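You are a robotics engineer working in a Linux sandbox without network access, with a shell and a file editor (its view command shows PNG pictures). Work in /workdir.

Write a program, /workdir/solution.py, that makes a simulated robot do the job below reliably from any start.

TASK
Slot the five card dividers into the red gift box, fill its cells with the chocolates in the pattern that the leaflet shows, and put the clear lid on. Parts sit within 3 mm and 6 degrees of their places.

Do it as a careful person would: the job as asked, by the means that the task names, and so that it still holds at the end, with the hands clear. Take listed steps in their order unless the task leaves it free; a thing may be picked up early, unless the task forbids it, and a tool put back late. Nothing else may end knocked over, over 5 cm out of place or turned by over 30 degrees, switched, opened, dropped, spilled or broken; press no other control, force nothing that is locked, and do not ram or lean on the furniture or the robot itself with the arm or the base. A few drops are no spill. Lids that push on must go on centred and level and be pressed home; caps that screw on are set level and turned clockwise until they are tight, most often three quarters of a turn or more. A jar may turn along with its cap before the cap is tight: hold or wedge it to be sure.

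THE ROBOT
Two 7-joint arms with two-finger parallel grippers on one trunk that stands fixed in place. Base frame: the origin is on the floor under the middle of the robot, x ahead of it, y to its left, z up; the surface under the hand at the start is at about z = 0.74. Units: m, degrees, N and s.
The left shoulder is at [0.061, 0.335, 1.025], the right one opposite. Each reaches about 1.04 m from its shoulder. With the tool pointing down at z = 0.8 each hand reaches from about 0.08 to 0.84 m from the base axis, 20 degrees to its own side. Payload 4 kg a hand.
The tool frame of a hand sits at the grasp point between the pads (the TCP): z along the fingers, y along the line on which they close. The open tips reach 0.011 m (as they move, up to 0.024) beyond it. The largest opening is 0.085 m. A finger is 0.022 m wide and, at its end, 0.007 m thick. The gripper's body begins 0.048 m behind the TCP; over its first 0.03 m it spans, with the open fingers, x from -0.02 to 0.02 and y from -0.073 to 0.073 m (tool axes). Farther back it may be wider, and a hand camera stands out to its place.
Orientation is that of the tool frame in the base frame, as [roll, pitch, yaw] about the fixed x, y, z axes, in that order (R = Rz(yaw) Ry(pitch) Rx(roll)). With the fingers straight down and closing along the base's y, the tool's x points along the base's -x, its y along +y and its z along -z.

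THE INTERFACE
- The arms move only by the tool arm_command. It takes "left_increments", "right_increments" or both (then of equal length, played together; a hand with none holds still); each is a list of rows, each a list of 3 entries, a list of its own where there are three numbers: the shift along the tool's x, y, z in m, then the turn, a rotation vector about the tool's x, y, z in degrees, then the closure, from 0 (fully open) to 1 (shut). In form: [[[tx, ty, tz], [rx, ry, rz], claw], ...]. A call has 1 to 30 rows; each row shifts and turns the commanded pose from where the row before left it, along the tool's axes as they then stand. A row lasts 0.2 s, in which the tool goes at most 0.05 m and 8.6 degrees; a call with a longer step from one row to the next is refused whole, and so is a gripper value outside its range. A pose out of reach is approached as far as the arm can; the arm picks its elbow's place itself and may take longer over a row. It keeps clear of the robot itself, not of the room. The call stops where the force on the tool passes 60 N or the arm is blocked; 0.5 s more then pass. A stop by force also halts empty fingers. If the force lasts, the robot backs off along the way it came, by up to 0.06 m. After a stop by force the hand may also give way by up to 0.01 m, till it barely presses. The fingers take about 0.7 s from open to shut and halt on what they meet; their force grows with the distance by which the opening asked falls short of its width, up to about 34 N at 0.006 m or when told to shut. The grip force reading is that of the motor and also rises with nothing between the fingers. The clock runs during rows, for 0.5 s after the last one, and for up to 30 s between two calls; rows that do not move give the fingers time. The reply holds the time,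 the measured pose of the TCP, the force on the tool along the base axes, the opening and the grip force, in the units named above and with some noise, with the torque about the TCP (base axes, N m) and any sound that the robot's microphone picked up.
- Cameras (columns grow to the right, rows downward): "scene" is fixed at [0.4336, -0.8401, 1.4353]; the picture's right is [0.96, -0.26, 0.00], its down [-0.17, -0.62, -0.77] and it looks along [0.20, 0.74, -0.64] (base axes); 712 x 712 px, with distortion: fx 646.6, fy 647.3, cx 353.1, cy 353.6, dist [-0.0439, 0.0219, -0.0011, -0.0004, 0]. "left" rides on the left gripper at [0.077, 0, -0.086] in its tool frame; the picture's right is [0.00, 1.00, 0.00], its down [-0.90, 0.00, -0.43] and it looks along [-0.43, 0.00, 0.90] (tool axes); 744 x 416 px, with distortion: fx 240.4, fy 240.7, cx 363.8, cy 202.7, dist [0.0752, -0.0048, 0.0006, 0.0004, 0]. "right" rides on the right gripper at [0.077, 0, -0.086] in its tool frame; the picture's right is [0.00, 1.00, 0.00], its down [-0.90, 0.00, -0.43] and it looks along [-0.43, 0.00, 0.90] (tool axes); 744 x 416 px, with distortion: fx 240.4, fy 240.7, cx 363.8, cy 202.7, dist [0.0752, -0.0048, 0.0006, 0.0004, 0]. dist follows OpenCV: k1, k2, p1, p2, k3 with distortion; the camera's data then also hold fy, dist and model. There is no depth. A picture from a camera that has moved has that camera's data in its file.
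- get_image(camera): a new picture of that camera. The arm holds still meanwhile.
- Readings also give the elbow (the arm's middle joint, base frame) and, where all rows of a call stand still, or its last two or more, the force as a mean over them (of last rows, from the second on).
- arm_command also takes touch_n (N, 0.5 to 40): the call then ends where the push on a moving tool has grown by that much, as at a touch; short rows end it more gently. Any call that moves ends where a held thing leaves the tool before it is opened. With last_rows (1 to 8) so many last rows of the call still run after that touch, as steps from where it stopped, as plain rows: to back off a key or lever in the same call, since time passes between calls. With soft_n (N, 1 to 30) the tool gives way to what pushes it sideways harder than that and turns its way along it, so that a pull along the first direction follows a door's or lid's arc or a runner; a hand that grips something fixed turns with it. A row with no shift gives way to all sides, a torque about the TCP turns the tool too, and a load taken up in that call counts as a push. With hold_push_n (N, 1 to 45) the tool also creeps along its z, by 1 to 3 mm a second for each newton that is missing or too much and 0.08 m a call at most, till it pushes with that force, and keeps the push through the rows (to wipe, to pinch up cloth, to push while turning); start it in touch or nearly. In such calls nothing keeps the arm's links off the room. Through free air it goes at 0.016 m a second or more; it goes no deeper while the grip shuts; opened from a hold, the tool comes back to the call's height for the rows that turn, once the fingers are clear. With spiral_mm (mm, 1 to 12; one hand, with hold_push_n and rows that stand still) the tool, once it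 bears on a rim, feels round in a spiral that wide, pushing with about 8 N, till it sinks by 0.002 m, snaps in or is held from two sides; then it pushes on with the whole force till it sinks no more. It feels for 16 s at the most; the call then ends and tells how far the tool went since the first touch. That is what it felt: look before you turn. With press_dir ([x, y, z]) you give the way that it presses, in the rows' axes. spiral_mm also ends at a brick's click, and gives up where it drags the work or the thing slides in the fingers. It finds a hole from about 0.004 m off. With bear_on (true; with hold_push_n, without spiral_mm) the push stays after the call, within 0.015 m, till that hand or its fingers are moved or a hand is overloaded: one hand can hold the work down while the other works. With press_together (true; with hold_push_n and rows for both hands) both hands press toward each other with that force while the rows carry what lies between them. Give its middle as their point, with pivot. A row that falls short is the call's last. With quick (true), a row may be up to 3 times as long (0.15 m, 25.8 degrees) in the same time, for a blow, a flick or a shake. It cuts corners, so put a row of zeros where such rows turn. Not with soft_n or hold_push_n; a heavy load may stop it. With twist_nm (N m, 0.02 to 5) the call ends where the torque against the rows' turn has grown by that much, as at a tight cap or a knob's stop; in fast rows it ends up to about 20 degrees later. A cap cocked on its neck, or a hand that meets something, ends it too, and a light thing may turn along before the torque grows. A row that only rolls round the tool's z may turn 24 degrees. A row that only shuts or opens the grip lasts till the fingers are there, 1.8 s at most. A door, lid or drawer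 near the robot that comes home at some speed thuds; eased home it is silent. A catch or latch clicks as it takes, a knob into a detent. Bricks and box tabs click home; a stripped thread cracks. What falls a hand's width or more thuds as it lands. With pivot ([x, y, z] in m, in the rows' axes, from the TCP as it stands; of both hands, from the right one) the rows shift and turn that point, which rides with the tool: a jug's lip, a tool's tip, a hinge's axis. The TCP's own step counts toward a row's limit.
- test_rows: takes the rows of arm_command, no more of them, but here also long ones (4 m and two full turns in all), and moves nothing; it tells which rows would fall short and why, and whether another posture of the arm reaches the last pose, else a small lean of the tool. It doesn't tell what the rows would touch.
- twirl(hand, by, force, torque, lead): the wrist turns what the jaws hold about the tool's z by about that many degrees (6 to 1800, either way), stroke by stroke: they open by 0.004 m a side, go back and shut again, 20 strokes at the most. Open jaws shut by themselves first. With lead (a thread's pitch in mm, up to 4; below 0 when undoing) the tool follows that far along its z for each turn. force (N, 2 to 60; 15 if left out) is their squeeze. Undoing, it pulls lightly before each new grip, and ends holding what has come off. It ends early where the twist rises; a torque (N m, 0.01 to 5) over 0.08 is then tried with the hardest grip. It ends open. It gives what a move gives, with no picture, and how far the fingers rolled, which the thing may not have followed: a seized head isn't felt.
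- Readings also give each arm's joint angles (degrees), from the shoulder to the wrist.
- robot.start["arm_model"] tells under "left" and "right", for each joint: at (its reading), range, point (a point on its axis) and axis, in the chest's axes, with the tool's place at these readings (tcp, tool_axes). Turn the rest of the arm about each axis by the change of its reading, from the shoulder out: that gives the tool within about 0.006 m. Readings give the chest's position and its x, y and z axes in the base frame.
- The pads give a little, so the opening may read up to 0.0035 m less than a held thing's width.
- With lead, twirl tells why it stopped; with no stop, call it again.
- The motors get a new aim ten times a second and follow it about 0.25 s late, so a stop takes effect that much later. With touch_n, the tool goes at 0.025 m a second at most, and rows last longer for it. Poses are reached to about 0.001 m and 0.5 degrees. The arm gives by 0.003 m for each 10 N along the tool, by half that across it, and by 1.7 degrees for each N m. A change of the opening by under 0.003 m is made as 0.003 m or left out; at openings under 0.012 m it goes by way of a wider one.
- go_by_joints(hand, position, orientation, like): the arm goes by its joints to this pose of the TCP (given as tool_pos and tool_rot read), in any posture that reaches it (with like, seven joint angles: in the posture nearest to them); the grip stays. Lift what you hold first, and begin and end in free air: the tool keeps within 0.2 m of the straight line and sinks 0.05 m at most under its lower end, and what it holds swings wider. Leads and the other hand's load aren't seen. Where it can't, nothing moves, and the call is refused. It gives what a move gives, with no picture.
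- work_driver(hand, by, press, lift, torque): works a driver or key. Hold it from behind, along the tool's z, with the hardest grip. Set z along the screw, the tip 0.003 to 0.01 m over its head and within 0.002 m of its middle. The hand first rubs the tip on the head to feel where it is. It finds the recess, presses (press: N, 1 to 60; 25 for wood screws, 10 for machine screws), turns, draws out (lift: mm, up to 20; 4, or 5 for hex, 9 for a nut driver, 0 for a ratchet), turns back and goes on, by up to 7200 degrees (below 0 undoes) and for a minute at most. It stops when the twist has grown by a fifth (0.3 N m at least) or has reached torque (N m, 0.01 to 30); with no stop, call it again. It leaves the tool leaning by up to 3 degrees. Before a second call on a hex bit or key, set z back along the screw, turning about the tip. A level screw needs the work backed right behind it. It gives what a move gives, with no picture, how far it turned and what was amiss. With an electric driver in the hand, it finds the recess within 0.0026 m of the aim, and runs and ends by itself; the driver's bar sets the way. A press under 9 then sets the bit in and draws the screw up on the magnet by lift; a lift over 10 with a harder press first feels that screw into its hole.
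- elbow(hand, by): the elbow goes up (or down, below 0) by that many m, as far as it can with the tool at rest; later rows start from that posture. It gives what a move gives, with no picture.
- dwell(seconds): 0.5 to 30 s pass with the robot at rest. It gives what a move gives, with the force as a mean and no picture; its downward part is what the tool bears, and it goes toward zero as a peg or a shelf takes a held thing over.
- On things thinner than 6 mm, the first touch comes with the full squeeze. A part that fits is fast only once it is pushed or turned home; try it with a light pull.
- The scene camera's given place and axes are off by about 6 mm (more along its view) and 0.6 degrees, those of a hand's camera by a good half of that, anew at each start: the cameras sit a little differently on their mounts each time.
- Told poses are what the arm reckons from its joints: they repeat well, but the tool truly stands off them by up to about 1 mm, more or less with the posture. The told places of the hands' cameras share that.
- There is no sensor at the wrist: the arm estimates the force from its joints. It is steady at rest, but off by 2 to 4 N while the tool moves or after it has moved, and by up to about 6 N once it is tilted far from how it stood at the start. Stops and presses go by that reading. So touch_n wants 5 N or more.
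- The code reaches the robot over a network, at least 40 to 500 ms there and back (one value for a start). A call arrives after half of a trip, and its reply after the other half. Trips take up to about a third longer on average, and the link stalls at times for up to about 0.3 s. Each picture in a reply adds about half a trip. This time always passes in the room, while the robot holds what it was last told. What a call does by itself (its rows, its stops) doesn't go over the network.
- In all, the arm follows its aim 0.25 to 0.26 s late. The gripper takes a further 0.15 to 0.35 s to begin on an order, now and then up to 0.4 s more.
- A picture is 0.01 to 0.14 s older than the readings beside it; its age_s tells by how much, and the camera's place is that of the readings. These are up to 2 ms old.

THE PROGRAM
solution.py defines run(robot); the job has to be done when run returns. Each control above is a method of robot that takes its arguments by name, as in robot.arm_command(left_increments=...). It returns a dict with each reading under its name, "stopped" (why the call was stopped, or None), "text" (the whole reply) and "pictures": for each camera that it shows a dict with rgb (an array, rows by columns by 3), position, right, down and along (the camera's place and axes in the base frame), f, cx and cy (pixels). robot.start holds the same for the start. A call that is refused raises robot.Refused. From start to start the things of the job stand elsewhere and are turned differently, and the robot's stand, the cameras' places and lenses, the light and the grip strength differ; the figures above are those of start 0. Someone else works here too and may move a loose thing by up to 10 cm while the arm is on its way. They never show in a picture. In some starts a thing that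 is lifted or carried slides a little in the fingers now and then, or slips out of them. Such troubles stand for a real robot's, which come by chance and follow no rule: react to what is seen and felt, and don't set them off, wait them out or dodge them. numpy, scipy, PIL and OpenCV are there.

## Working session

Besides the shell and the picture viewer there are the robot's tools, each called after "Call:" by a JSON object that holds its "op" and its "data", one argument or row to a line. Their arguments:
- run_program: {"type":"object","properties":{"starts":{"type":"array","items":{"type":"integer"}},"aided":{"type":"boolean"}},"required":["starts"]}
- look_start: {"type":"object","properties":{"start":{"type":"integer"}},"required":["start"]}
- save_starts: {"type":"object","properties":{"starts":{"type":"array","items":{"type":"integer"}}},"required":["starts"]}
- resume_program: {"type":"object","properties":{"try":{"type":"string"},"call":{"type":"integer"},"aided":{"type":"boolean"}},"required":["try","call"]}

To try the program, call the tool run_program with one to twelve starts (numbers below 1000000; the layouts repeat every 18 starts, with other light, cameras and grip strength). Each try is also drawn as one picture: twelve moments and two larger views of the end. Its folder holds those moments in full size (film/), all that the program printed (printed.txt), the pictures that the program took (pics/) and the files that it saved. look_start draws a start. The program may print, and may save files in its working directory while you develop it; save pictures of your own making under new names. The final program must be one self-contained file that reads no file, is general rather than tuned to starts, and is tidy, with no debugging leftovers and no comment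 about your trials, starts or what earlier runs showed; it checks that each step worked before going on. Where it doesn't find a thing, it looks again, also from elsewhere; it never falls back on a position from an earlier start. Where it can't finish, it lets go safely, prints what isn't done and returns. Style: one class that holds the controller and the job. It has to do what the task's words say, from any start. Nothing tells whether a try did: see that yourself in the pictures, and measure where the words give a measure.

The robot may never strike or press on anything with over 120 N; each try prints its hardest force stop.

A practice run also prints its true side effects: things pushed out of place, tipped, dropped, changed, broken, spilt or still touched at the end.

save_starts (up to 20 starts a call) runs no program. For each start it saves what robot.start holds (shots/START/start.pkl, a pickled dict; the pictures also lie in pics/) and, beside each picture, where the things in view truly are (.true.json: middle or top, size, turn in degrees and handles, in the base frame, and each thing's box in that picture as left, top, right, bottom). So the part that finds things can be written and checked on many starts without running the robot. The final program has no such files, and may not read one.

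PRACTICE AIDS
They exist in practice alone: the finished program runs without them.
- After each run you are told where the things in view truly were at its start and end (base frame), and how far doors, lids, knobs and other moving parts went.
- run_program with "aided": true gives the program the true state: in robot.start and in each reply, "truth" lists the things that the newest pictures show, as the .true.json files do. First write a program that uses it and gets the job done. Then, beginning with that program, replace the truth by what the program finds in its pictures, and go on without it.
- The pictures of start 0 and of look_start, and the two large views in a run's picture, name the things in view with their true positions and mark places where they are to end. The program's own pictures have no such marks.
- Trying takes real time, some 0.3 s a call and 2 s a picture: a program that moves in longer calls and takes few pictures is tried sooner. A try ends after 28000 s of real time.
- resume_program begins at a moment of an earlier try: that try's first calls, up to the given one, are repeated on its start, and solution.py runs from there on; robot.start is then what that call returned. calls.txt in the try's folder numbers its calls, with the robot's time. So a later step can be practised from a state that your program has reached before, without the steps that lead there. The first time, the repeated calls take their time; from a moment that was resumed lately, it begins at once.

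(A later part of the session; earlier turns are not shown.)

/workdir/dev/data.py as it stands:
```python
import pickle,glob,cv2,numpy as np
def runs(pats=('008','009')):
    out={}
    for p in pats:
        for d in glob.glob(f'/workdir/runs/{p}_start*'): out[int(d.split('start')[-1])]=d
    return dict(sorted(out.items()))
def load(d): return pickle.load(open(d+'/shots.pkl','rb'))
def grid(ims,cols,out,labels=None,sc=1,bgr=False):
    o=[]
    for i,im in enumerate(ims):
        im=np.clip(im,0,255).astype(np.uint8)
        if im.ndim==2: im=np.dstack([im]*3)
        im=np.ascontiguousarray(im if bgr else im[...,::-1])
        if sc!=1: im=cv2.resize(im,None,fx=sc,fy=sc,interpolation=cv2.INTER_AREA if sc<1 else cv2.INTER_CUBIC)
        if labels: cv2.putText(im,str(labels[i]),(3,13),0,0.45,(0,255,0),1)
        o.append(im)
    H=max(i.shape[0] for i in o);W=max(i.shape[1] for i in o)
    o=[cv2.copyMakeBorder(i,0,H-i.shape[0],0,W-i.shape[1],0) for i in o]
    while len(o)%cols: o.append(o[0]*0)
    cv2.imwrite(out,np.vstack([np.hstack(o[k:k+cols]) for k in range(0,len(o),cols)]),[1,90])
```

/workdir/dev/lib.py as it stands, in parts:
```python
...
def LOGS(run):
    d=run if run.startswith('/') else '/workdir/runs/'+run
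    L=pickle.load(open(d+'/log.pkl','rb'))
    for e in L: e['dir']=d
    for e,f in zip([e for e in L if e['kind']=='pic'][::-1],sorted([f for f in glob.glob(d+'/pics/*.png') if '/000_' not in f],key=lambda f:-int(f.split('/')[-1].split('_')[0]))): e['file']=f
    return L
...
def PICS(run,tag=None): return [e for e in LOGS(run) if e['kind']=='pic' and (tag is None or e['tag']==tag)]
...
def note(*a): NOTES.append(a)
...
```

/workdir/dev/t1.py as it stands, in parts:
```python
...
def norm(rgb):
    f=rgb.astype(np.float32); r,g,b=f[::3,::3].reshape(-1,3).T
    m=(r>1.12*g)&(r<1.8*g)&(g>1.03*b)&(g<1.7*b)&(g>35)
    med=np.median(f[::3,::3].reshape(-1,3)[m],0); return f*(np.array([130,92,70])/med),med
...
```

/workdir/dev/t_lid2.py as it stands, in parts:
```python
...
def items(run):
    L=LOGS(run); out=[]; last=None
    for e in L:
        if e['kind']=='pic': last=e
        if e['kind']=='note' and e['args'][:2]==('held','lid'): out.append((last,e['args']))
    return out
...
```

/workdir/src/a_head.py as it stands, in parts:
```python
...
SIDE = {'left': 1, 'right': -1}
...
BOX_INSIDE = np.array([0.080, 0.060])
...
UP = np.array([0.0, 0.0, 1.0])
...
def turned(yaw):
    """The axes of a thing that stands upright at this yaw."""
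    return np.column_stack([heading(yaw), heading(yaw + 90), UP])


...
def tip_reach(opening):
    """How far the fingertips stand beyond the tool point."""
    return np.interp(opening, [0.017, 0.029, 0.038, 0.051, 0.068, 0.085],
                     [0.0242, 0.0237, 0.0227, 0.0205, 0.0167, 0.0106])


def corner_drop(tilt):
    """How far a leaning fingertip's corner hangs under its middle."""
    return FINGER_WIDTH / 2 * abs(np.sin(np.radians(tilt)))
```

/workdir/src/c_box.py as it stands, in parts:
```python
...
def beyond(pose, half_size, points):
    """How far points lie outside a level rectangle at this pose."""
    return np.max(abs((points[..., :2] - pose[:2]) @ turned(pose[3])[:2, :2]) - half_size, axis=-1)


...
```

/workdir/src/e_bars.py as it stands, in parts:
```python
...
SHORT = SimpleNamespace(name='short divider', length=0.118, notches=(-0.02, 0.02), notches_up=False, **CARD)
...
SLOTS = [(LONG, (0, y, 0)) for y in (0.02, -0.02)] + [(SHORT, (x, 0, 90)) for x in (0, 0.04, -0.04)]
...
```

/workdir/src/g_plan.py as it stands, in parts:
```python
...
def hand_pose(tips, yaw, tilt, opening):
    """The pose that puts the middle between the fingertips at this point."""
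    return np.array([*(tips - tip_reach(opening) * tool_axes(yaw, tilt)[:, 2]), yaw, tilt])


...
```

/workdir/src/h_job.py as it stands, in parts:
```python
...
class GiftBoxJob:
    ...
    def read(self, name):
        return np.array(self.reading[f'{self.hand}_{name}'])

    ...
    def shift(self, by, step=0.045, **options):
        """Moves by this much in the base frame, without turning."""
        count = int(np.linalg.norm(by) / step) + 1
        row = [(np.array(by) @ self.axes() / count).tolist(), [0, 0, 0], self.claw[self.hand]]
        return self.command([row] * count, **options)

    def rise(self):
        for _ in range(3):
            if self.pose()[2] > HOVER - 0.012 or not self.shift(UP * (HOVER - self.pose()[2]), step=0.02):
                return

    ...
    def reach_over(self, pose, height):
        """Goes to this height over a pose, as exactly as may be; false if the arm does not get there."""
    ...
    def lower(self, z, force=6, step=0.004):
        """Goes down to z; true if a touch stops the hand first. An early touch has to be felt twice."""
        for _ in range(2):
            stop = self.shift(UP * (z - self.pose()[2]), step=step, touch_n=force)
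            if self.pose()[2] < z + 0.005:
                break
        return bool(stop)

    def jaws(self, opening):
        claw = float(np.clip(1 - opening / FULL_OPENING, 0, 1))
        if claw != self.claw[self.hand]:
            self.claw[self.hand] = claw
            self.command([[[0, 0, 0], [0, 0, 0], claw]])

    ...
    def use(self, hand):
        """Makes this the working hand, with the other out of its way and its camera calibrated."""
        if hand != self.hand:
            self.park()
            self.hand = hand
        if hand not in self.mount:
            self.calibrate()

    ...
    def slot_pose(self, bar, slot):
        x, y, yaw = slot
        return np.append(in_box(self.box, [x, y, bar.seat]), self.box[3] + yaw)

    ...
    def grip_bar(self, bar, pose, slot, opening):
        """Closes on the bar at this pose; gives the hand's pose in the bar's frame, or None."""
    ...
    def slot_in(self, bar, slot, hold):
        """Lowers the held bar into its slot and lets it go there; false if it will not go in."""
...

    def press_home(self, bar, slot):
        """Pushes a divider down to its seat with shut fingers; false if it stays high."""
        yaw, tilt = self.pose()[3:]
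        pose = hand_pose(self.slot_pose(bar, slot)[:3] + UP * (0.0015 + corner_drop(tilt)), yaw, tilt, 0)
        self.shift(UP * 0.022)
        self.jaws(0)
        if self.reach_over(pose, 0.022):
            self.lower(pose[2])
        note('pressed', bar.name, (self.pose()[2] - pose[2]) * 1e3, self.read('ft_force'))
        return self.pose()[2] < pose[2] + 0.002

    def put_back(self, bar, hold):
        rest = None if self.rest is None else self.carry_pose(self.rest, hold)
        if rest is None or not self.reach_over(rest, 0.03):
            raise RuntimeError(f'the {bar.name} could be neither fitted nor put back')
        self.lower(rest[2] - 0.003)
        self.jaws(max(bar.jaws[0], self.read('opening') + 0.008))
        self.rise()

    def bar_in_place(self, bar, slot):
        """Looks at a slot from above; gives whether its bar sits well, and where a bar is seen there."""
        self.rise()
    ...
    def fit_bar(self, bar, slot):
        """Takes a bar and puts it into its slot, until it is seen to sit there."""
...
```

```bash
cd /workdir && cat src/a_head.py src/b_view.py src/c_box.py src/g_plan.py
```

```text
"""Fills a gift box: five card dividers, twelve chocolates as on the leaflet, and the lid."""
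from contextlib import suppress
from itertools import product
from types import SimpleNamespace

import cv2
import numpy as np
from scipy.ndimage import gaussian_filter1d
from scipy.optimize import differential_evolution, least_squares
from scipy.spatial.transform import Rotation

# The robot. Lengths are in metres and angles in degrees throughout.
SHOULDER = {'left': np.array([0.061, 0.335, 1.025]), 'right': np.array([0.061, -0.335, 1.025])}
SIDE = {'left': 1, 'right': -1}
OTHER = {'left': 'right', 'right': 'left'}
UPPER_ARM, FOREARM, HAND = 0.421, 0.314, 0.3095
FULL_OPENING = 0.0853
FINGER_WIDTH = 0.022

# The things. Heights count from the table.
TABLE = 0.74
SLAB, CLUTTER = 0.012, 0.038    # the marble slab, and the tallest thing that lies about
TABLE_RGB = np.array([127.0, 100.0, 83.0])
PURPLE = np.array([0.77, -2.0, 1.23])    # a blend of r, g, b that is zero on wood and on grey
BOX_INSIDE = np.array([0.080, 0.060])
BOX_OUTSIDE = np.array([0.0827, 0.0627])
BOX_FLANGE = np.array([0.0905, 0.0705])
BOX_FLOOR, BOX_RIM = 0.004, 0.022
CELLS = np.array([(x, y, BOX_FLOOR) for y in (0.04, 0, -0.04) for x in (-0.06, -0.02, 0.02, 0.06)])
UP = np.array([0.0, 0.0, 1.0])
LEVEL = np.eye(3)[:2]


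# ---------------------------------------------------------------- geometry

def unit(v):
    return v / np.linalg.norm(v, axis=-1, keepdims=True)


def heading(yaw):
    """The level unit vector at this yaw."""
    return np.array([np.cos(np.radians(yaw)), np.sin(np.radians(yaw)), 0.0])


def yaw_of(v):
    return np.degrees(np.arctan2(v[1], v[0]))


def wrap(angle, period=360):
    return (angle + period / 2) % period - period / 2


def turned(yaw):
    """The axes of a thing that stands upright at this yaw."""
    return np.column_stack([heading(yaw), heading(yaw + 90), UP])


def tool_axes(yaw, tilt=0.0):
    """Fingers down, the camera behind them looking toward yaw; tilt swings the tips that way."""
    c, s = np.cos(np.radians(tilt)), np.sin(np.radians(tilt))
    return turned(yaw) @ np.array([[-c, 0, s], [0, 1, 0], [-s, 0, -c]])


def tip_reach(opening):
    """How far the fingertips stand beyond the tool point."""
    return np.interp(opening, [0.017, 0.029, 0.038, 0.051, 0.068, 0.085],
                     [0.0242, 0.0237, 0.0227, 0.0205, 0.0167, 0.0106])


def corner_drop(tilt):
    """How far a leaning fingertip's corner hangs under its middle."""
    return FINGER_WIDTH / 2 * abs(np.sin(np.radians(tilt)))
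# ---------------------------------------------------------------- pictures

def make_view(picture, tool_pos, tool_rot, opening, mount):
    """A picture, levelled on the table's colour, with its camera and the pixels the hand hides."""
    rgb = picture['rgb'].astype(np.float32)
    coarse = rgb[::3, ::3].reshape(-1, 3)
    r, g, b = coarse.T
    wood = (r > 1.12 * g) & (r < 1.6 * g) & (g > 1.03 * b) & (g < 1.6 * b) & (g > 35)
    if wood.sum() > 500:
        rgb *= (TABLE_RGB / np.median(coarse[wood], axis=0)).astype(np.float32)
    axes = np.column_stack([picture['right'], picture['down'], picture['along']])
    view = SimpleNamespace(
        rgb=rgb, told=(np.array(picture['position']), Rotation.from_matrix(axes).as_matrix()),
        focal=np.array([picture['f'], picture.get('fy', picture['f'])]),
        centre=np.array([picture['cx'], picture['cy']]),
        dist=np.array(picture.get('dist', np.zeros(5)), float))
    set_mount(view, mount)

    view.clear = np.ones(rgb.shape[:2], np.float32)
    tip, gap = tip_reach(opening), opening / 2
    parts = [[(0.016, -0.022, 0.022, -0.053), (0.034, -0.036, 0.036, -0.069)]]
    for side in (-1, 1):
        pad = (0.011, side * gap, side * (gap + 0.008), tip)
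        heel = (0.012, side * gap, side * (gap + 0.016), tip - 0.038)
        joint = (0.016, side * (gap + 0.002), side * (gap + 0.028), tip - 0.046)
        root = (0.020, side * 0.011, side * (gap / 4 + 0.055), -0.068)
        parts += [[pad, heel], [joint, root]]
    for part in parts:
        corners = [(sign * x, y, z) for x, *ys, z in part for y in ys for sign in (-1, 1)]
        hide(view, np.array(corners) @ tool_rot.T + tool_pos)
    return view


def hide(view, corners):
    """Marks the pixels that a body with these corners covers as not to be used."""
    cv2.fillConvexPoly(view.clear, cv2.convexHull(np.int32(np.round(project(view, corners)))), 0)


def set_mount(view, mount):
    """Corrects the told camera pose by a shift and a rotation vector in the camera's axes."""
    position, axes = view.told
    view.eye = position + axes @ mount[:3]
    view.axes = axes @ Rotation.from_rotvec(mount[3:]).as_matrix()


def project(view, points):
    q = (points - view.eye) @ view.axes
    depth = np.maximum(q[..., 2], 1e-3)
    x, y = q[..., 0] / depth, q[..., 1] / depth
    r2 = np.minimum(x * x + y * y, 4.0)
    k1, k2, p1, p2, k3 = view.dist
    bend = 1 + r2 * (k1 + r2 * (k2 + r2 * k3))
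    bent = np.stack([x * bend + 2 * p1 * x * y + p2 * (r2 + 2 * x * x),
                     y * bend + 2 * p2 * x * y + p1 * (r2 + 2 * y * y)], axis=-1)
    return np.clip(bent * view.focal + view.centre, -2e4, 2e4)


def on_level(view, pixels, z):
    """Where the rays through these pixels meet the level plane at z."""
    (fx, fy), (cx, cy) = view.focal, view.centre
    matrix = np.array([[fx, 0, cx], [0, fy, cy], [0, 0, 1]])
    flat = cv2.undistortPoints(np.reshape(pixels, (-1, 1, 2)).astype(float), matrix, view.dist)[:, 0]
    rays = np.column_stack([flat, np.ones(len(flat))]) @ view.axes.T
    return view.eye + rays * ((z - view.eye[2]) / np.minimum(rays[:, 2:], -1e-3))


def sample(image, pixels):
    grid = pixels.reshape(len(pixels), -1, 2).astype(np.float32)
    values = cv2.remap(image, grid[..., 0], grid[..., 1], cv2.INTER_LINEAR)
    return values.reshape(pixels.shape[:-1] + image.shape[2:])


def colours_at(view, points):
    """The colours seen at these points, and how freely each is seen (0 to 1)."""
    pixels = project(view, points)
    return sample(view.rgb, pixels), sample(view.clear, pixels)


def ramp(x, none, full):
    return np.clip((x - none) / (full - none), 0, 1)


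def likeness(rgb, kind):
    """How much each colour is that of this kind of thing, from 0 to 1."""
    r, g, b = np.moveaxis(rgb + 3, -1, 0)
    warm, blue = np.log(r / g), np.log(b / g)
    purple = warm + 1.26 * blue    # zero on wood and on grey, below zero on yellow
    if kind == 'red':
        return ramp(purple, 0.16, 0.36) * ramp(r, 25, 40)
    if kind == 'pink':
        return ramp(purple, 0.22, 0.5) * ramp(r, 55, 85)
    if kind == 'berry':
        return ramp(warm, 0.8, 1.15)
    if kind == 'gold':
        return ramp(purple, -0.3, -0.8) * ramp(r, 30, 50)
    if kind == 'card':
        return ramp(rgb @ [0.47, -2.0, 1.69], -15, -55)    # zero on wood and on the box's cream floor
    if kind == 'white':
        return ramp(purple, -0.04, -0.13) * ramp(warm, 0.2, 0.13) * ramp(g, 80, 130) * ramp(purple, -0.55, -0.35)
    if kind == 'dark':
        return ramp(g, 78, 50) * ramp(purple, 0.45, 0.3) * ramp(purple, -0.6, -0.3)
    if kind == 'pale':
        return ramp(warm, 0.2, 0.1) * ramp(g, 110, 150) * ramp(purple, -0.45, -0.3)
    if kind == 'marble':
        return ramp(abs(purple), 0.12, 0.06) * ramp(warm, 0.12, 0.06) * ramp(g, 60, 80)
    return ramp(abs(purple), 0.16, 0.09) * ramp(warm, 0.05, 0.12) * ramp(g, 38, 55) * ramp(g, 190, 160)


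PLAN_STEP = 0.002
PLAN = np.dstack(np.meshgrid(np.arange(0.2, 1.05, PLAN_STEP), np.arange(-0.62, 0.62, PLAN_STEP)))


def plan_of(views, kind, z):
    """The table from above: the likeness to a kind at height z, and where it was seen at all."""
    points = np.dstack([PLAN, np.full(PLAN.shape[:2], z)])
    total, weight = 0, 0
    for view in views:
        rgb, clear = colours_at(view, points)
        steep = clear * ramp(unit(view.eye - points)[..., 2], 0.42, 1.0) ** 2
        total, weight = total + steep * likeness(rgb, kind), weight + steep
    return np.float32(total / np.maximum(weight, 1e-6)), np.float32(weight > 1e-4)


def best_match(plan, stencil):
    """The place, yaw and score at which stencil(along, across) answers most on the plan."""
    span = np.arange(-55, 56) * PLAN_STEP
    grid = np.dstack(np.meshgrid(span, span))
    found = []
    for yaw in range(0, 180, 4):
        along, across = np.moveaxis(abs(grid @ turned(yaw)[:2, :2]), -1, 0)
        answer = cv2.filter2D(plan, -1, np.float32(stencil(along, across)), borderType=cv2.BORDER_CONSTANT)
        _, score, _, (col, row) = cv2.minMaxLoc(answer)
        found.append((score, *PLAN[row, col], yaw))
    score, *pose = max(found)
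    return np.array(pose), score


def share(mask):
    return mask / mask.sum()


# ---------------------------------------------------------------- the box

def in_box(box, points):
    """Points given in the frame of a thing at the pose (x, y, z, yaw), in the base frame."""
    return np.asarray(points) @ turned(box[3]).T + box[:3]


def beyond(pose, half_size, points):
    """How far points lie outside a level rectangle at this pose."""
    return np.max(abs((points[..., :2] - pose[:2]) @ turned(pose[3])[:2, :2]) - half_size, axis=-1)


def rough_box(views):
    def stencil(along, across):
        out = np.maximum(along - BOX_INSIDE[0], across - BOX_INSIDE[1])
        return (share(abs(out - 0.005) < 0.005) - share(abs(out + 0.016) < 0.004) / 2
                - share(abs(out - 0.024) < 0.004) / 2)
    (x, y, yaw), score = best_match(plan_of(views, 'red', TABLE + 0.008)[0], stencil)
    return np.array([x, y, TABLE, yaw]) if score > 0.33 else None


def box_outline(view, box, with_rim):
    """Points on the box's outline, and on the inside of its rim, with the way into the red."""
    eye = (view.eye - box[:3]) @ turned(box[3])
    points, ways = [], []
    for axis, sign in product((0, 1), (-1, 1)):
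        out = np.eye(3)[axis] * sign
        far, wall = eye @ out, BOX_OUTSIDE[axis]
        shadow = wall + (wall - far) * (BOX_RIM - BOX_FLOOR) / (eye[2] - BOX_RIM)
        if shadow > BOX_FLANGE[axis]:
            borders = [(BOX_OUTSIDE, BOX_RIM, -1)]
        else:
            borders = [(BOX_FLANGE, BOX_FLOOR, -1)]
        for size, height, way in borders + [(BOX_INSIDE, BOX_RIM, 1)] * with_rim:
            for along in np.linspace(-0.9, 0.9, 28) * size[1 - axis]:
                points.append(out * size[axis] + np.eye(3)[1 - axis] * along + UP * height)
                ways.append(out * way)
    return np.array(points), np.array(ways)


def box_edges(view, box, reach):
    """Finds those borders within reach pixels: their points, pixels and normals."""
    points, ways = box_outline(view, box, with_rim=reach <= 3)
    seen = project(view, in_box(box, points))
    tangent = unit(project(view, in_box(box, points + 1e-3 * np.cross(ways, UP))) - seen + 1e-9)
    normal = tangent[:, ::-1] * [1, -1]
    normal *= np.sign(np.sum(normal * (project(view, in_box(box, points + 1e-3 * ways)) - seen), 1))[:, None]
    steps = np.arange(-reach - 2.5, reach + 2.6, 0.5)
    pixels = (seen[:, None, None] + normal[:, None, None] * steps[:, None, None]
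              + tangent[:, None, None] * np.arange(-2, 3)[:, None])
    rgb, clear = sample(view.rgb, pixels).mean(2), sample(view.clear, pixels).min(2)

    purple = rgb @ PURPLE
    rise = purple[:, 4:] - purple[:, :-4]
    outermost = ramp(purple[:, :-4], 45, 15) if reach > 3 else 1
    at = np.argmax((rise * outermost)[:, 3:-3], axis=1) + 3
    rows, near = np.arange(len(points)), np.arange(-3, 4)
    peak = rise[rows[:, None], at[:, None] + near]
    peak = np.maximum(peak - 0.5 * peak[:, 3:4], 0) + 1e-9
    offset = steps[at + 2] + peak @ (near * 0.5) / peak.sum(1) + 0.45    # blur widens the narrow rim
    good = ((rise[rows, at] > 8) & (purple[rows, at + 5] > 10)
            & (clear[rows, at - 3] > 0.9) & (clear[rows, at + 5] > 0.9))
    in_sight = (sample(view.clear, seen[:, None]) > 0.9).sum()
    return points[good], (seen + normal * offset[:, None])[good], normal[good], in_sight


def fit_outlines(views, x, scale, poses, prior, reaches):
    """Fits x so that the boxes poses(x), one a view, lie on their edges; gives x or None, and its support."""
    def misses(x):
        return np.concatenate([np.sum((project(view, in_box(box, points)) - pixels) * normals, 1)
                               for view, box, (points, pixels, normals, _) in zip(views, poses(x), edges)])

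    def cost(x):
        miss = misses(x) / (reach / 5)
        return np.concatenate([0.4 * miss / (1 + miss ** 2) ** 0.27, prior(x)])

    for reach in reaches:
        edges = [box_edges(view, box, reach) for view, box in zip(views, poses(x))]
        if min(len(e[0]) for e in edges) < 20:
            return None, 0
        x = least_squares(cost, x, x_scale=scale, max_nfev=15).x
    agreed = abs(misses(x)) < 1.0
    on_ends = np.concatenate([abs(e[0][:, 0]) > BOX_INSIDE[0] - 1e-6 for e in edges])
    enough = agreed.sum() > 0.4 * sum(e[3] for e in edges)
    both_ways = min(agreed[on_ends].sum(), agreed[~on_ends].sum()) >= 8
    return (x, agreed.sum()) if enough and both_ways and abs(x[2] - TABLE) < 0.0022 else (None, 0)


def fit_box(view, box, wide=(12, 6, 3, 2)):
    """The box's pose as this picture shows it, or None if it is not near the given one."""
    fits = [fit_outlines([view], np.array([*box[:2], TABLE, box[3]]), [1e-3, 1e-3, 1e-3, 0.5],
                         lambda x: [x], lambda x: (x[2:3] - TABLE) / 0.001, reaches) for reaches in (wide, (3, 2))]
    return max(fits, key=lambda fit: fit[1])[0]    # the wide search takes the rim for a flange that is hidden


def fit_mount(views, box):
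    """The box's pose and the camera's mount, from pictures at different turns of the hand."""
    scale = np.array([1e-3, 1e-3, 1e-4, 0.5] + [4e-3] * 3 + [6e-3] * 3 + [6e-4] * 3 * len(views))
    start = np.concatenate([box, np.zeros(len(scale) - 4)])
    start[2] = TABLE
    weight = np.where(np.isin(np.arange(len(scale)), (0, 1, 3)), 0, 1 / scale)

    def poses(x):
        for view in views:
            set_mount(view, x[4:10])
        return [x[:4] + [*play, 0] for play in x[10:].reshape(-1, 3)]

    x = fit_outlines(views, start, scale, poses, lambda x: (x - start) * weight, (20, 12, 6, 3, 2))[0]
    return (None, None) if x is None else (x[:4], x[4:10])


# ---------------------------------------------------------------- what a hand can do
# A hand's pose is (x, y, z, yaw, tilt) of its tool point.

USUAL_TILT = 36    # beyond this the wrist swings far out


def hand_pose(tips, yaw, tilt, opening):
    """The pose that puts the middle between the fingertips at this point."""
    return np.array([*(tips - tip_reach(opening) * tool_axes(yaw, tilt)[:, 2]), yaw, tilt])


def raised(pose, z):
    return np.array([*pose[:2], max(pose[2], z), *pose[3:]])


def backed(pose, by):
    """The pose, drawn back along its fingers."""
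    return pose - [*(by * tool_axes(*pose[3:])[:, 2]), 0, 0]


def arm_line(hand, pose):
    """From the shoulder to the wrist."""
    return pose[:3] - HAND * tool_axes(*pose[3:])[:, 2] - SHOULDER[hand]


def reachable(hand, pose, stretch=0.0):
    """The pose, with its yaw wound the way the wrist gets there; None if the arm cannot take it."""
    line = arm_line(hand, pose)
    span = np.linalg.norm(line)
    roll = wrap(pose[3] - yaw_of(line) - 180)
    if not 0.34 < span < 0.716 + stretch or not -150 < -roll * SIDE[hand] < 165 or abs(roll) + abs(pose[4]) > 200:
        return None
    x, y, _ = SHOULDER[hand] + line
    if abs(pose[4]) > USUAL_TILT and (x < 0.31 or y > 0.38 or y * SIDE[hand] < -0.05):    # the trunk and the wall
        return None
    along = (UPPER_ARM ** 2 - FOREARM ** 2 + span ** 2) / (2 * span)
    elbow = unit(line) * along + unit(UP - line * line[2] / span ** 2) * np.sqrt(UPPER_ARM ** 2 - along ** 2)
    if unit(line - elbow) @ tool_axes(*pose[3:])[:, 2] < np.cos(np.radians(100)):
        return None
    return np.array([*pose[:3], yaw_of(line) + 180 * SIDE[hand] + roll, pose[4]])


def within_reach(hand, pose):
    """The pose, drawn toward the shoulder or pushed from it as far as the arm needs."""
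    line = arm_line(hand, pose)
    level = np.sqrt(np.clip(line @ line, 0.33 ** 2, 0.73 ** 2) - line[2] ** 2)
    return pose + [*(unit(line[:2]) * level - line[:2]), 0, 0, 0]


def way_rows(hand, start, axes, goal, claw, step):
    """The rows that lead a hand straight to the goal, from a pose at which its axes are these."""
    lag = start - within_reach(hand, start)
    roll = Rotation.from_matrix(tool_axes(*start[3:]).T @ axes).as_rotvec()
    for count in range(1, 400):
        to_go = np.linspace(1, 0, count + 1)
        poses = np.array([within_reach(hand, goal + part * (start - goal)) + part * lag for part in to_go])
        frames = [tool_axes(*pose[3:]) for pose in poses] @ Rotation.from_rotvec(np.outer(to_go, roll)).as_matrix()
        shifts = np.einsum('nij,ni->nj', frames[:-1], np.diff(poses[:, :3], axis=0))
        turns = Rotation.from_matrix(frames[:-1].transpose(0, 2, 1) @ frames[1:]).as_rotvec(degrees=True)
        if (np.linalg.norm(shifts, axis=1).max() < step and np.linalg.norm(turns, axis=1).max() < 8.4
                and abs(goal[3] - start[3]) < 9 * count):
            break
    return [[shift, turn, claw] for shift, turn in zip(shifts.tolist(), turns.tolist())]


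def hand_shape(opening):
    """Points on the outside of a hand, in its own frame."""
    tip, gap = tip_reach(opening), opening / 2
    rings = [(0.011, (gap + 0.001, gap + 0.007), tip), (0.011, (gap + 0.011,), tip - 0.02),
             (0.012, (gap + 0.016,), tip - 0.038), (0.02, (0, 0.035, 0.07), -0.048),
             (0.04, (0, 0.04), -0.09), (0.045, (0, 0.04), -0.13), (0.045, (0, 0.04), -0.17)]
    points = [(sx * x, sy * y, z) for x, ys, z in rings for y in ys for sx in (-1, 0, 1) for sy in (-1, 1)]
    return np.array(points + list(product([0.1], (-0.025, 0, 0.025), (-0.078, -0.11))))


def room_plan(views, z, lid):
    """How far each place at height z is from anything that stands there (below zero inside it)."""
    points = np.dstack([PLAN, np.full(PLAN.shape[:2], z)])
    free = dark = 0
    for view in views:
        rgb, clear = colours_at(view, points)
        free = np.maximum(free, clear * (likeness(rgb, 'wood') + likeness(rgb, 'marble') * (z > TABLE + SLAB + 0.003)))
        dark = np.maximum(dark, cv2.morphologyEx(np.float32(clear * likeness(rgb, 'dark')), cv2.MORPH_OPEN, disc(5)))
    free = cv2.medianBlur(np.uint8((free > 0.5) & (dark < 0.8)), 3)
    if lid is not None:
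        free[beyond(lid, LID_SIZE, points) < 0] = 0
    return (cv2.distanceTransform(free, cv2.DIST_L2, 3) - cv2.distanceTransform(1 - free, cv2.DIST_L2, 3)) * PLAN_STEP


def room_at(room, points):
    return sample(room, ((points[..., :2] - PLAN[0, 0]) / PLAN_STEP).reshape(-1, 1, 2)).reshape(points.shape[:-1])


def crowding(room, leaflet, pose, shape, margin):
    """How far the low parts of a hand come inside the margin round other things, or any into the leaflet."""
    points = shape @ tool_axes(*pose[3:]).T + pose[:3]
    low = points[points[:, 2] < TABLE + CLUTTER]
    along, behind, height = ((points - leaflet.foot[:3]) @ turned(leaflet.foot[3])).T
    into_sheet = (behind - SHEET_LEAN * height + 0.008)[abs(along) < leaflet.half + 0.04]
    lack = np.maximum(margin - room_at(room, low), 0) if len(low) else np.zeros(1)
    return (lack.max() + lack.mean()) / 2 + 5 * into_sheet.max(initial=0)
```

```bash
cd /workdir/dev && python - <<'E'
from lib import *
import os
for run in sorted(glob.glob('/workdir/runs/045*')+glob.glob('/workdir/runs/033*')):
    P=PICS(run)[-1]; T=P['truth']
    box=P['box']
    print(run[14:],[(t['name'][:5],t['tilt'],np.round((np.array(t['centre'])-box[:3])@turned(box[3])*1e3).tolist(),t['foot_top_z']) for t in T if t.get('tilt',0)>=3])
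for run in('045_start2018','033_start127'):
    prev=None
    for e in LOGS(run):
        T=e.get('truth')
        if not T or e['kind']!='pic': continue
        s=[(t['name'][:2],t['tilt']) for t in T if t.get('tilt',0)>=3 and t['centre'][2]<0.76 and beyond(e['box'] if e['box'] is not None else np.zeros(4),BOX_INSIDE,np.array(t['centre']))<0]
        if s!=prev: print(run,e['n'],e['tag'],s)
        prev=s
E
```

```text
033_start120 []
033_start121 []
033_start122 []
033_start123 []
033_start124 []
033_start125 [('short', 4, [-41.0, 0.0, 12.0], [0.744, 0.76])]
033_start126 []
033_start127 [('short', 8, [-40.0, -0.0, 12.0], [0.744, 0.76])]
033_start128 []
033_start129 []
033_start130 []
033_start131 []
045_start2010 []
045_start2011 []
045_start2012 []
045_start2013 [('short', 4, [-40.0, 0.0, 12.0], [0.744, 0.76])]
045_start2014 [('short', 3, [40.0, 1.0, 11.0], [0.744, 0.76])]
045_start2015 []
045_start2016 []
045_start2017 []
045_start2018 [('short', 5, [41.0, 1.0, 11.0], [0.744, 0.76]), ('short', 8, [-40.0, -1.0, 11.0], [0.744, 0.76])]
045_start2019 []
045_start2020 [('short', 4, [-40.0, -1.0, 12.0], [0.744, 0.76])]
045_start2021 []
045_start2018 3 survey []
045_start2018 99 bar_in_place [('sh', 5)]
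045_start2018 121 bar_in_place [('sh', 5), ('sh', 8)]
033_start127 3 survey []
033_start127 170 bar_in_place [('sh', 8)]
```

```bash
cd /workdir/dev && cat build.py; python - <<'E'
from lib import *
L=LOGS('045_start2018')
for e in L:
    if 84<=e['n']<=122:
        T=e.get('truth') or (e.get('reply') or {}).get('truth') or (e.get('last') or {}).get('truth')
        print(e['n'],e['kind'],e.get('tag'),(e['args'] if e['kind']=='note' else ''),[(t['tilt'],t['centre'][2]) for t in T if 'short' in t['name']] if T else list(e.keys()) if e['n']==85 else '')
E
```

```text
import glob,sys,re
src='\n\n\n'.join(open(f).read().strip('\n') for f in sorted(glob.glob('/workdir/src/*.py')))+'\n'
if 'final' in sys.argv:
    src=''.join(l for l in src.splitlines(True) if not l.lstrip().startswith('note(') and '#DEV' not in l)
else:
    src+=open('/workdir/dev/debug_tail.py').read()
    r=''
    if 'resume' in sys.argv:
        import pickle,numpy as np
        run,n,code=sys.argv[sys.argv.index('resume')+1:][:3]; L=[e for e in pickle.load(open('/workdir/runs/'+run+'/log.pkl','rb')) if e['n']<=int(n)]
        P=[e for e in L if e['kind']=='pic']; M={e['cam']:e['mount'].tolist() for e in P if e['mount'] is not None}
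        r='job.mount={k:np.array(v) for k,v in %r.items()}\njob.box=np.array(%r)\njob.hand=%r\n'%(M,P[-1]['box'].tolist(),P[-1]['cam'])
        r+='job.reading=job.robot.arm_command(**{job.hand+"_increments":[[[0,0,0],[0,0,0],0.0]]})\n' if 'hold' not in sys.argv else ''
        r+=code.replace(';;','\n')
    if 'code' in sys.argv: r=open(sys.argv[sys.argv.index('code')+1]).read()
    src+='\nRESUME=%r\n'%r
open('/workdir/solution.py','w').write(src); compile(src,'s','exec'); print(len(src.splitlines()),'lines')
84 arm None  
85 arm None  ['n', 'kind', 'opts', 'reading', 'dir']
86 pic line_up  [(0, 0.783), (0, 0.752), (0, 0.756)]
86 note None ('held', 'short divider', array([-0.36121872, -0.46362096,  0.        , -0.40758553]), np.True_, np.float64(4.131964308022123)) 
87 arm None  
88 arm None  
89 arm None  
90 arm None  
91 arm None  
91 note None ('seat', 'short divider', np.float64(7.287899557949062), array([-0.5,  0. ,  2.8])) 
92 arm None  
93 arm None  
94 arm None  
95 arm None  
96 arm None  
96 note None ('pressed', 'short divider', np.float64(-0.2693644032946141), array([-1.3, -0.2,  2. ])) 
97 arm None  
98 arm None  
99 pic bar_in_place  [(5, 0.752), (0, 0.752), (0, 0.756)]
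99 note None ('after', 'short divider', array([-0.84051725, -0.16165088,  0.        ,  0.34333695]), np.True_, np.float64(2.116393127325908)) 
100 arm None  
101 pic take_bar  [(5, 0.752), (0, 0.752), (0, 0.756)]
101 note None ('lying', 'short divider', array([649.84960292, 283.44246762, 764.        , 109.72139813]), np.True_, np.float64(3.0356533677661086)) 
102 arm None  
103 pic take_bar  [(5, 0.752), (0, 0.752), (0, 0.756)]
103 note None ('lying', 'short divider', array([649.85216368, 283.78594763, 764.        , 109.70250714]), np.True_, np.float64(2.924948876752001)) 
104 arm None  
105 arm None  
106 arm None  
107 arm None  
107 note None ('bite', 'short divider', np.float64(2.3), array([  0.64985216,   0.28378595,   0.7812    , 109.70250714,   0.        ])) 
108 arm None  
109 arm None  
110 arm None  
111 pic line_up  [(5, 0.752), (0, 0.752), (0, 0.784)]
111 note None ('held', 'short divider', array([ 0.18897525, -0.75477498,  0.        , -0.73779889]), np.True_, np.float64(3.75191483870356)) 
112 arm None  
113 arm None  
113 note None ('seat', 'short divider', np.float64(7.1718796097778315), array([-0.4,  0.5,  2. ])) 
114 arm None  
115 arm None  
116 arm None  
117 arm None  
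118 arm None  
118 note None ('pressed', 'short divider', np.float64(-0.6853842647556174), array([-1. ,  0.2,  2.3])) 
119 arm None  
120 arm None  
121 pic bar_in_place  [(5, 0.752), (0, 0.752), (8, 0.752)]
121 note None ('after', 'short divider', array([ 0.80779576, -0.06449939,  0.        , -0.02135637]), np.True_, np.float64(1.988888675769268)) 
122 arm None  
```

```bash
cd /workdir/dev && cat debug_tail.py; python - <<'E'
from lib import *
L=LOGS('045_start2018')
e=[e for e in L if e['kind']=='arm'][90]; print(e['reading'].keys())
import collections,os
C=collections.Counter()
for run in sorted(glob.glob('/workdir/runs/0*')):
    if not os.path.exists(run+'/log.pkl'): continue
    try: P=[e for e in LOGS(run) if e['kind']=='pic' and e.get('truth') and e['tag'] in('look_into',)]
    except Exception: continue
    if not P: continue
    s=[(t['name'][:2],t['tilt'],t['yaw']) for t in P[-1]['truth'] if 'divider' in t['name']]
    T={}
    for e in P:
        for t in e['truth']:
            if 'divider' in t['name'] and e['box'] is not None:
                k=(t['name'][:2],*np.round((np.array(t['centre'])-e['box'][:3])@turned(e['box'][3])/0.02)[:2].astype(int).tolist()); T.setdefault(k,[]).append(t['tilt'])
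    for k,v in T.items(): C[k[0],abs(k[1]),v[-1]]+=1
    if any(max(v)>=4 for v in T.values()): print(run[14:],{k:(v[0],v[-1]) for k,v in T.items() if max(v)>=3})
print(sorted(C.items()))
E
```

```text
# ================================================================ development only
import pickle, time, traceback
LOG = []
class Tap:
    def __init__(s, robot):
        s.r = robot; s.start = robot.start; s.Refused = robot.Refused; s.n = 0; s.last = robot.start
    def slim(s, d): return {k: v for k, v in d.items() if k not in ('pictures', 'text', 'arm_model')}
    def inject(s, kw):
        import sys
        j = JOB[0]; key = j.hand + '_increments'; rows = kw[key]
        names = []; f = sys._getframe(1)
        while f: names.append(f.f_code.co_name); f = f.f_back
        if not INJECT or 'touch_n' in kw or not any(n in names for n in INJECT['within']) or not j.holds(float(j.read('opening'))): return None
        if not INJECT['width'][0] < j.read('opening') < INJECT['width'][1]: return None
        if not hasattr(s, 'rng'): s.rng = np.random.default_rng(int(abs(s.start['left_tool_pos'][0]) * 1e6)); s.fuse = {}
        k = INJECT['key'](j)
        if k not in s.fuse: s.fuse[k] = s.rng.uniform(*INJECT['fuse']) if s.rng.random() < INJECT['p'] or k in INJECT.get('always', []) else 1e9
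        for i, row in enumerate(rows):
            s.fuse[k] -= np.linalg.norm(row[0])
            if s.fuse[k] < 0:
                s.fuse[k] = 1e9; claw = row[2]; wide = max(0.0, min(claw - 0.2, 0.8))
                rows = rows[:max(i - 1, 0)] + [[a, b, wide] for a, b, _ in rows[max(i - 1, 0):i + 2]] + [[[0, 0, 0], [0, 0, 0], wide]] * 3 + [[[0, 0, 0], [0, 0, 0], claw]] * 4
                if len(rows) > 30: s.r.arm_command(**{key: rows[:-20]}); s.n += 1; rows = rows[-20:]
                r = dict(s.r.arm_command(**{key: rows})); r['stopped'] = 'INJECTED: the held thing left the tool'
                return r
    def arm_command(s, **kw):
        r = s.inject(kw) or s.r.arm_command(**kw); s.n += 1; s.last = r
        LOG.append(dict(n=s.n, kind='arm', opts={k: v for k, v in kw.items() if 'incr' not in k}, reading=s.slim(r)))
        if r['stopped'] and 'changed by as much' not in r['stopped']: note('STOPPED', r['stopped'][:200])
        for line in r['text'].splitlines():
            if 'sound' in line.lower() or 'heard' in line.lower() or 'short' in line.lower(): note('TEXT', line[:160])
        return r
    def go_by_joints(s, **kw):
        try: r = s.r.go_by_joints(**kw)
        except s.Refused as e: note('REFUSED', str(e)[:300]); raise
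        s.n += 1; s.last = r
        LOG.append(dict(n=s.n, kind='arm', opts=kw, reading=s.slim(r))); note('JOINTS', r['stopped'], np.array(r[kw['hand'] + '_joint angles']), r['t'])
        return r
    def get_image(s, camera):
        r = s.r.get_image(camera=camera); s.n += 1
        import sys
        f = sys._getframe(2)
        LOG.append(dict(n=s.n, kind='pic', cam=camera, tag=f.f_code.co_name, truth=r.get('truth'), last=s.slim(s.last), mount=JOB[0].mount.get(camera), box=None if JOB[0].box is None else JOB[0].box.copy(),
                        **{k: v for k, v in r['pictures'][camera].items() if k != 'rgb'}))
        return r
JOB = []
INJECT = None
def note(*a):
    np.set_printoptions(suppress=True, linewidth=200)
    f = lambda x: (np.round(x, 3 if np.abs(x).min() < 1 and np.abs(x).max() < 1.5 else 1).tolist() if isinstance(x, (np.ndarray, float)) else x)
    line = ' '.join(str(f(x)) for x in a); n = JOB[0].robot.n
    LOG.append(dict(n=n, kind='note', args=a, line=line))
    with open('notes.txt', 'a') as o: o.write('%d %s\n' % (n, line))
def run(robot):
    JOB.append(GiftBoxJob(Tap(robot)))
    try:
        if RESUME: globals()['job'] = JOB[0]; exec(RESUME, globals())
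        else: JOB[0].work()
    except Exception as e:
        note('FAILED', traceback.format_exc()); print('FAILED', repr(e))
    finally:
        note('END t=%.0f cpu=%.0f' % (JOB[0].reading['t'], time.process_time()))
        pickle.dump(LOG, open('log.pkl', 'wb'))
dict_keys(['stopped', 't', 'left_tool_pos', 'left_tool_rot', 'left_ft_force', 'left_torque', 'left_opening', 'left_grasp_force', 'left_joint angles', 'left_elbow', 'right_tool_pos', 'right_tool_rot', 'right_ft_force', 'right_torque', 'right_opening', 'right_grasp_force', 'right_joint angles', 'right_elbow', "left joints allow a turn about the tool's z of", 'chest position', 'chest axes', 'truth'])
019_start3 {('sh', 2, 0): (1, 5)}
020_start0 {('sh', 2, 0): (4, 0), ('sh', 0, 0): (3, 0)}
020_start13 {('sh', 0, 0): (3, 0), ('sh', 2, 0): (3, 6)}
020_start2 {('sh', 2, 0): (5, 0), ('sh', 0, 0): (5, 0), ('sh', -2, 0): (0, 3)}
023_start40 {('sh', 2, 0): (4, 4), ('sh', 0, 0): (4, 4)}
023_start44 {('sh', 0, 0): (3, 3), ('sh', 2, 0): (3, 4)}
023_start47 {('sh', 2, 0): (7, 7)}
026_start59 {('sh', 2, 0): (5, 5)}
026_start61 {('sh', 0, 0): (5, 5)}
026_start66 {('sh', 0, 0): (4, 4)}
026_start70 {('sh', 2, 0): (4, 4)}
033_start125 {('sh', -2, 0): (4, 4)}
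033_start127 {('sh', -2, 0): (8, 8)}
034_start134 {('sh', 2, 0): (3, 4)}
034_start135 {('sh', 0, 0): (1, 2)}
034_start138 {('sh', -2, 0): (6, 5)}
035_start139 {('sh', 2, 0): (6, 4)}
037_start132 {('sh', 2, 0): (7, 7), ('sh', 0, 0): (8, 8)}
038_start142 {('lo', 0, 1): (0, 4), ('lo', 0, -1): (0, 3), ('sh', 2, 0): (0, 7), ('sh', -2, 0): (1, 7), ('sh', 0, 0): (0, 90), ('lo', 0, 2): (18, 16), ('sh', 3, 0): (7, 7), ('sh', 2, 1): (7, 7), ('sh', -2, 1): (7, 7)}
040_start144 {('sh', -2, 0): (4, 2), ('sh', 2, 0): (3, 0), ('sh', 0, 0): (2, 0)}
040_start145 {('lo', 0, -1): (0, 9), ('lo', 0, 1): (1, 7), ('sh', 0, 0): (0, 7), ('sh', 2, 0): (0, 7), ('sh', -2, 0): (0, 7), ('lo', 1, -1): (8, 8), ('lo', 2, 1): (9, 10), ('lo', 2, 3): (0, 30), ('sh', 2, 2): (1, 10), ('sh', 4, 2): (8, 4), ('sh', 0, 2): (1, 63)}
040_start147 {('sh', -2, 0): (7, 4)}
045_start2013 {('sh', -2, 0): (4, 4)}
045_start2018 {('sh', 2, 0): (5, 5), ('sh', -2, 0): (8, 8)}
045_start2020 {('sh', -2, 0): (5, 4)}
[(('lo', 0, 0), 149), (('lo', 0, 1), 1), (('lo', 0, 2), 2), (('lo', 0, 3), 1), (('lo', 0, 4), 1), (('lo', 0, 7), 1), (('lo', 0, 9), 1), (('lo', 0, 16), 1), (('lo', 1, 8), 1), (('lo', 2, 10), 1), (('lo', 2, 30), 1), (('sh', 0, 0), 50), (('sh', 0, 1), 14), (('sh', 0, 2), 6), (('sh', 0, 3), 2), (('sh', 0, 4), 2), (('sh', 0, 5), 1), (('sh', 0, 7), 1), (('sh', 0, 8), 1), (('sh', 0, 63), 1), (('sh', 0, 90), 1), (('sh', 2, 0), 97), (('sh', 2, 1), 15), (('sh', 2, 2), 13), (('sh', 2, 3), 9), (('sh', 2, 4), 9), (('sh', 2, 5), 4), (('sh', 2, 6), 1), (('sh', 2, 7), 8), (('sh', 2, 8), 2), (('sh', 2, 10), 1), (('sh', 3, 7), 1), (('sh', 4, 4), 1)]
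```

```bash
cd /workdir/dev && cat > ev_tilt.py <<'E'
from lib import *
import os
def seqs(run):
    L=LOGS(run); out=[]; cur=None; box=None
    for e in L:
        if e['kind']=='pic' and e['box'] is not None: box=e['box']
        if e['kind']=='note' and e['args'][0]=='held' and e['args'][1]=='short divider' and cur is None: cur=[]
        if cur is None: continue
        if e['kind']=='arm' and e['reading'].get('truth'):
            r=e['reading']; h=min(SIDE,key=lambda h:np.linalg.norm(np.array(r[h+'_tool_pos'])[:2]-box[:2]))
            R=Rotation.from_euler('xyz',r[h+'_tool_rot'],degrees=True).as_matrix()
            tips=np.array(r[h+'_tool_pos'])+tip_reach(r[h+'_opening'])*R[:,2]
            S=[t for t in r['truth'] if 'short' in t['name']]
            if not S: continue
            t=min(S,key=lambda t:np.linalg.norm(tips[:2]-t['centre'][:2]))
            cur.append((e['n'],t['tilt'],round((t['centre'][2]-0.752)*1e3),round(r[h+'_opening']*1e3),round((tips[2]-0.76)*1e3),round(float((tips-t['centre'])@R[:,1]*1e3),1),round(np.degrees(np.arctan2(-R[2,0],-R[2,2])))))
        if e['kind']=='note' and e['args'][0]=='after' and e['args'][1]=='short divider': out.append(cur); cur=None
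    return out
if __name__=='__main__':
  for run in sorted(sum([glob.glob('/workdir/runs/'+r+'*') for r in sys.argv[1:]],[])):
    if not os.path.exists(run+'/log.pkl'): continue
    for s in seqs(run):
        if s and max(x[1] for x in s)>=4: print(run[14:],s[0][0],'tilt',s[0][-1],' '.join('%d°z%d/o%d/h%d/y%.0f'%x[1:6] for x in s[-9:]))
E
python ev_tilt.py 033 037 045 026 023
```

```text
023_start49 151 tilt 0 3°z64/o2/h56/y0 4°z32/o2/h24/y0 3°z30/o2/h23/y1 4°z32/o2/h24/y0 1°z2/o2/h-6/y-0 0°z0/o2/h-8/y-0 0°z0/o14/h-7/y1 0°z0/o14/h56/y1 0°z0/o85/h69/y1
033_start125 127 tilt 0 0°z31/o2/h23/y-1 0°z7/o2/h-1/y0 4°z0/o14/h-1/y-2 4°z0/o14/h20/y-2 4°z0/o0/h21/y-2 4°z0/o0/h25/y-0 4°z0/o0/h2/y-1 4°z0/o0/h56/y-1 4°z0/o85/h69/y-1
033_start127 159 tilt 0 0°z30/o2/h23/y-0 0°z8/o2/h0/y-0 8°z0/o14/h1/y-1 8°z0/o14/h23/y-1 8°z0/o0/h23/y-1 8°z0/o0/h24/y-1 8°z0/o0/h2/y-1 8°z0/o0/h56/y-1 8°z0/o85/h70/y-1
037_start132 105 tilt -2 7°z0/o14/h0/y-2 7°z0/o14/h23/y-2 7°z0/o0/h23/y-2 7°z0/o0/h25/y-1 7°z0/o0/h24/y-2 7°z0/o0/h25/y-1 7°z0/o0/h2/y-2 7°z0/o0/h56/y-1 7°z0/o85/h70/y-1
037_start138 126 tilt 0 5°z14/o2/h6/y1 5°z8/o2/h0/y0 0°z0/o14/h0/y-1 0°z0/o14/h23/y-1 0°z0/o0/h22/y-1 0°z0/o0/h23/y-2 0°z0/o0/h1/y-2 0°z0/o0/h56/y-2 0°z0/o85/h70/y-1
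045_start2013 124 tilt 0 0°z30/o2/h24/y-0 0°z9/o2/h2/y0 4°z0/o14/h1/y1 4°z0/o14/h24/y1 4°z0/o0/h23/y1 4°z0/o0/h24/y1 4°z0/o0/h3/y1 4°z0/o0/h57/y1 4°z0/o85/h70/y1
045_start2018 87 tilt 0 0°z31/o2/h24/y-0 0°z8/o2/h1/y0 5°z0/o14/h1/y-2 5°z0/o14/h22/y-1 5°z0/o0/h23/y-1 5°z0/o0/h25/y-1 5°z0/o0/h2/y-2 5°z0/o0/h55/y-2 5°z0/o85/h69/y-2
045_start2018 112 tilt 0 0°z30/o2/h23/y0 0°z8/o2/h0/y-0 8°z0/o14/h0/y-2 8°z0/o14/h22/y-1 8°z0/o0/h22/y-1 8°z0/o0/h24/y-1 8°z0/o0/h2/y-1 8°z0/o0/h57/y-1 8°z0/o85/h70/y-1
045_start2020 127 tilt 0 5°z0/o14/h24/y-2 5°z0/o0/h24/y-2 5°z0/o0/h24/y-1 5°z0/o0/h24/y-2 5°z0/o0/h26/y-0 5°z0/o0/h24/y-1 5°z0/o0/h2/y-2 5°z0/o0/h56/y-1 5°z0/o85/h69/y-1
```

```bash
cd /workdir && python - <<'E'
p='src/h_job.py'; s=open(p).read()
old=s[s.index("    def press_home("):s.index("    def put_back(")]
new='''    def press_home(self, bar, slot):
        """Pushes a divider down to its seat with shut fingers, and stands it upright; false if it stays high."""
        yaw, tilt = self.pose()[3:]
        pose = hand_pose(self.slot_pose(bar, slot)[:3] + UP * (0.0015 + corner_drop(tilt)), yaw, tilt, 0)
        self.shift(UP * 0.022)
        self.jaws(0)
        if self.reach_over(pose, 0.022):
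            self.lower(pose[2])
        note('pressed', bar.name, (self.pose()[2] - pose[2]) * 1e3, self.read('ft_force'))
        if self.pose()[2] > pose[2] + 0.002:
            return False
        if bar is SHORT:    # it has room to lean in the notches
            note('leaning')
            self.jaws(bar.jaws[0])
            if not self.lower(pose[2] - bar.bite - 0.4 * corner_drop(tilt)):
                self.jaws(0)
                note('righted', self.read('opening') * 1e3, self.read('ft_force'))
                self.jaws(bar.jaws[0])
        return True

'''
s=s.replace(old,new); open(p,'w').write(s)
E
cat > dev/x_tilt.py <<'E'
job.use('left')
for bar, slot in SLOTS:
    job.fit_bar(bar, slot)
rng=np.random.default_rng(int(job.robot.start['left_tool_pos'][0]*1e6))
for i in range(21):
    bar,slot=SLOTS[2+i%3]
    job.rise()
    hold=job.grip_bar(bar,job.slot_pose(bar,slot),slot,0.014)
    if hold is None: note('NOGRIP'); continue
    job.shift(UP*0.03,step=0.01)
    off=(slot[0]+rng.uniform(-0.0014,0.0014),slot[1]+rng.uniform(-0.0005,0.0005),slot[2])
    note('TRIAL',i,(off[0]-slot[0])*1e3)
    if job.slot_in(bar,off,hold): job.press_home(bar,slot)
    else: note('NOTIN'); break
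    job.bar_in_place(bar,slot)
E
cat > dev/rep_tilt.py <<'E'
from lib import *
import os,collections
A=[]
for run in sorted(sum([glob.glob('/workdir/runs/'+r+'*') for r in sys.argv[1:]],[])):
    L=LOGS(run); box=None; T=None; out=[]; r=None
    def state():
        S=[t for t in T if 'divider' in t['name'] and beyond(box,BOX_INSIDE,np.array(t['centre']))<0]
        h=min(SIDE,key=lambda h:np.linalg.norm(np.array(r[h+'_tool_pos'])[:2]-box[:2]))
        R=Rotation.from_euler('xyz',r[h+'_tool_rot'],degrees=True).as_matrix(); tips=np.array(r[h+'_tool_pos'])+tip_reach(r[h+'_opening'])*R[:,2]
        t=min([t for t in S if 'short' in t['name']],key=lambda t:np.linalg.norm(tips[:2]-t['centre'][:2]))
        return t['tilt'],max(u['tilt'] for u in S if u is not t),np.degrees(np.arctan2(-R[2,0],-R[2,2]))
    before=None
    for e in L:
        if e['kind']=='pic': box=e['box']; T=e.get('truth') or T
        if e['kind']=='arm': r=e['reading']; T=r.get('truth') or T
        if e['kind']!='note': continue
        a=e['args']
        if a[0]=='leaning': before=state(); op=None
        if a[0]=='righted': op=a[1]
        if a[0]=='after' and before is not None:
            af=state(); A.append((before[0],af[0],af[1])); out.append('%d>%d'%(before[0],af[0])+('(o%d)'%af[1] if af[1]>1 else '')+('' if op and op>1 else '!'))
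            tl=before[2]; before=None
        if a[0] in('NOGRIP','NOTIN','FAILED','STOPPED'): out.append('%d:%s'%(e['n'],a[0]))
    print(run.split('start')[-1],'lean of hand %.0f'%tl,' '.join(out))
A=np.array(A); print('before',np.bincount(A[:,0]),'after',np.bincount(A[:,1]),'others',np.bincount(A[:,2]))
E
python dev/build.py code dev/x_tilt.py
```

```text
1781 lines
```

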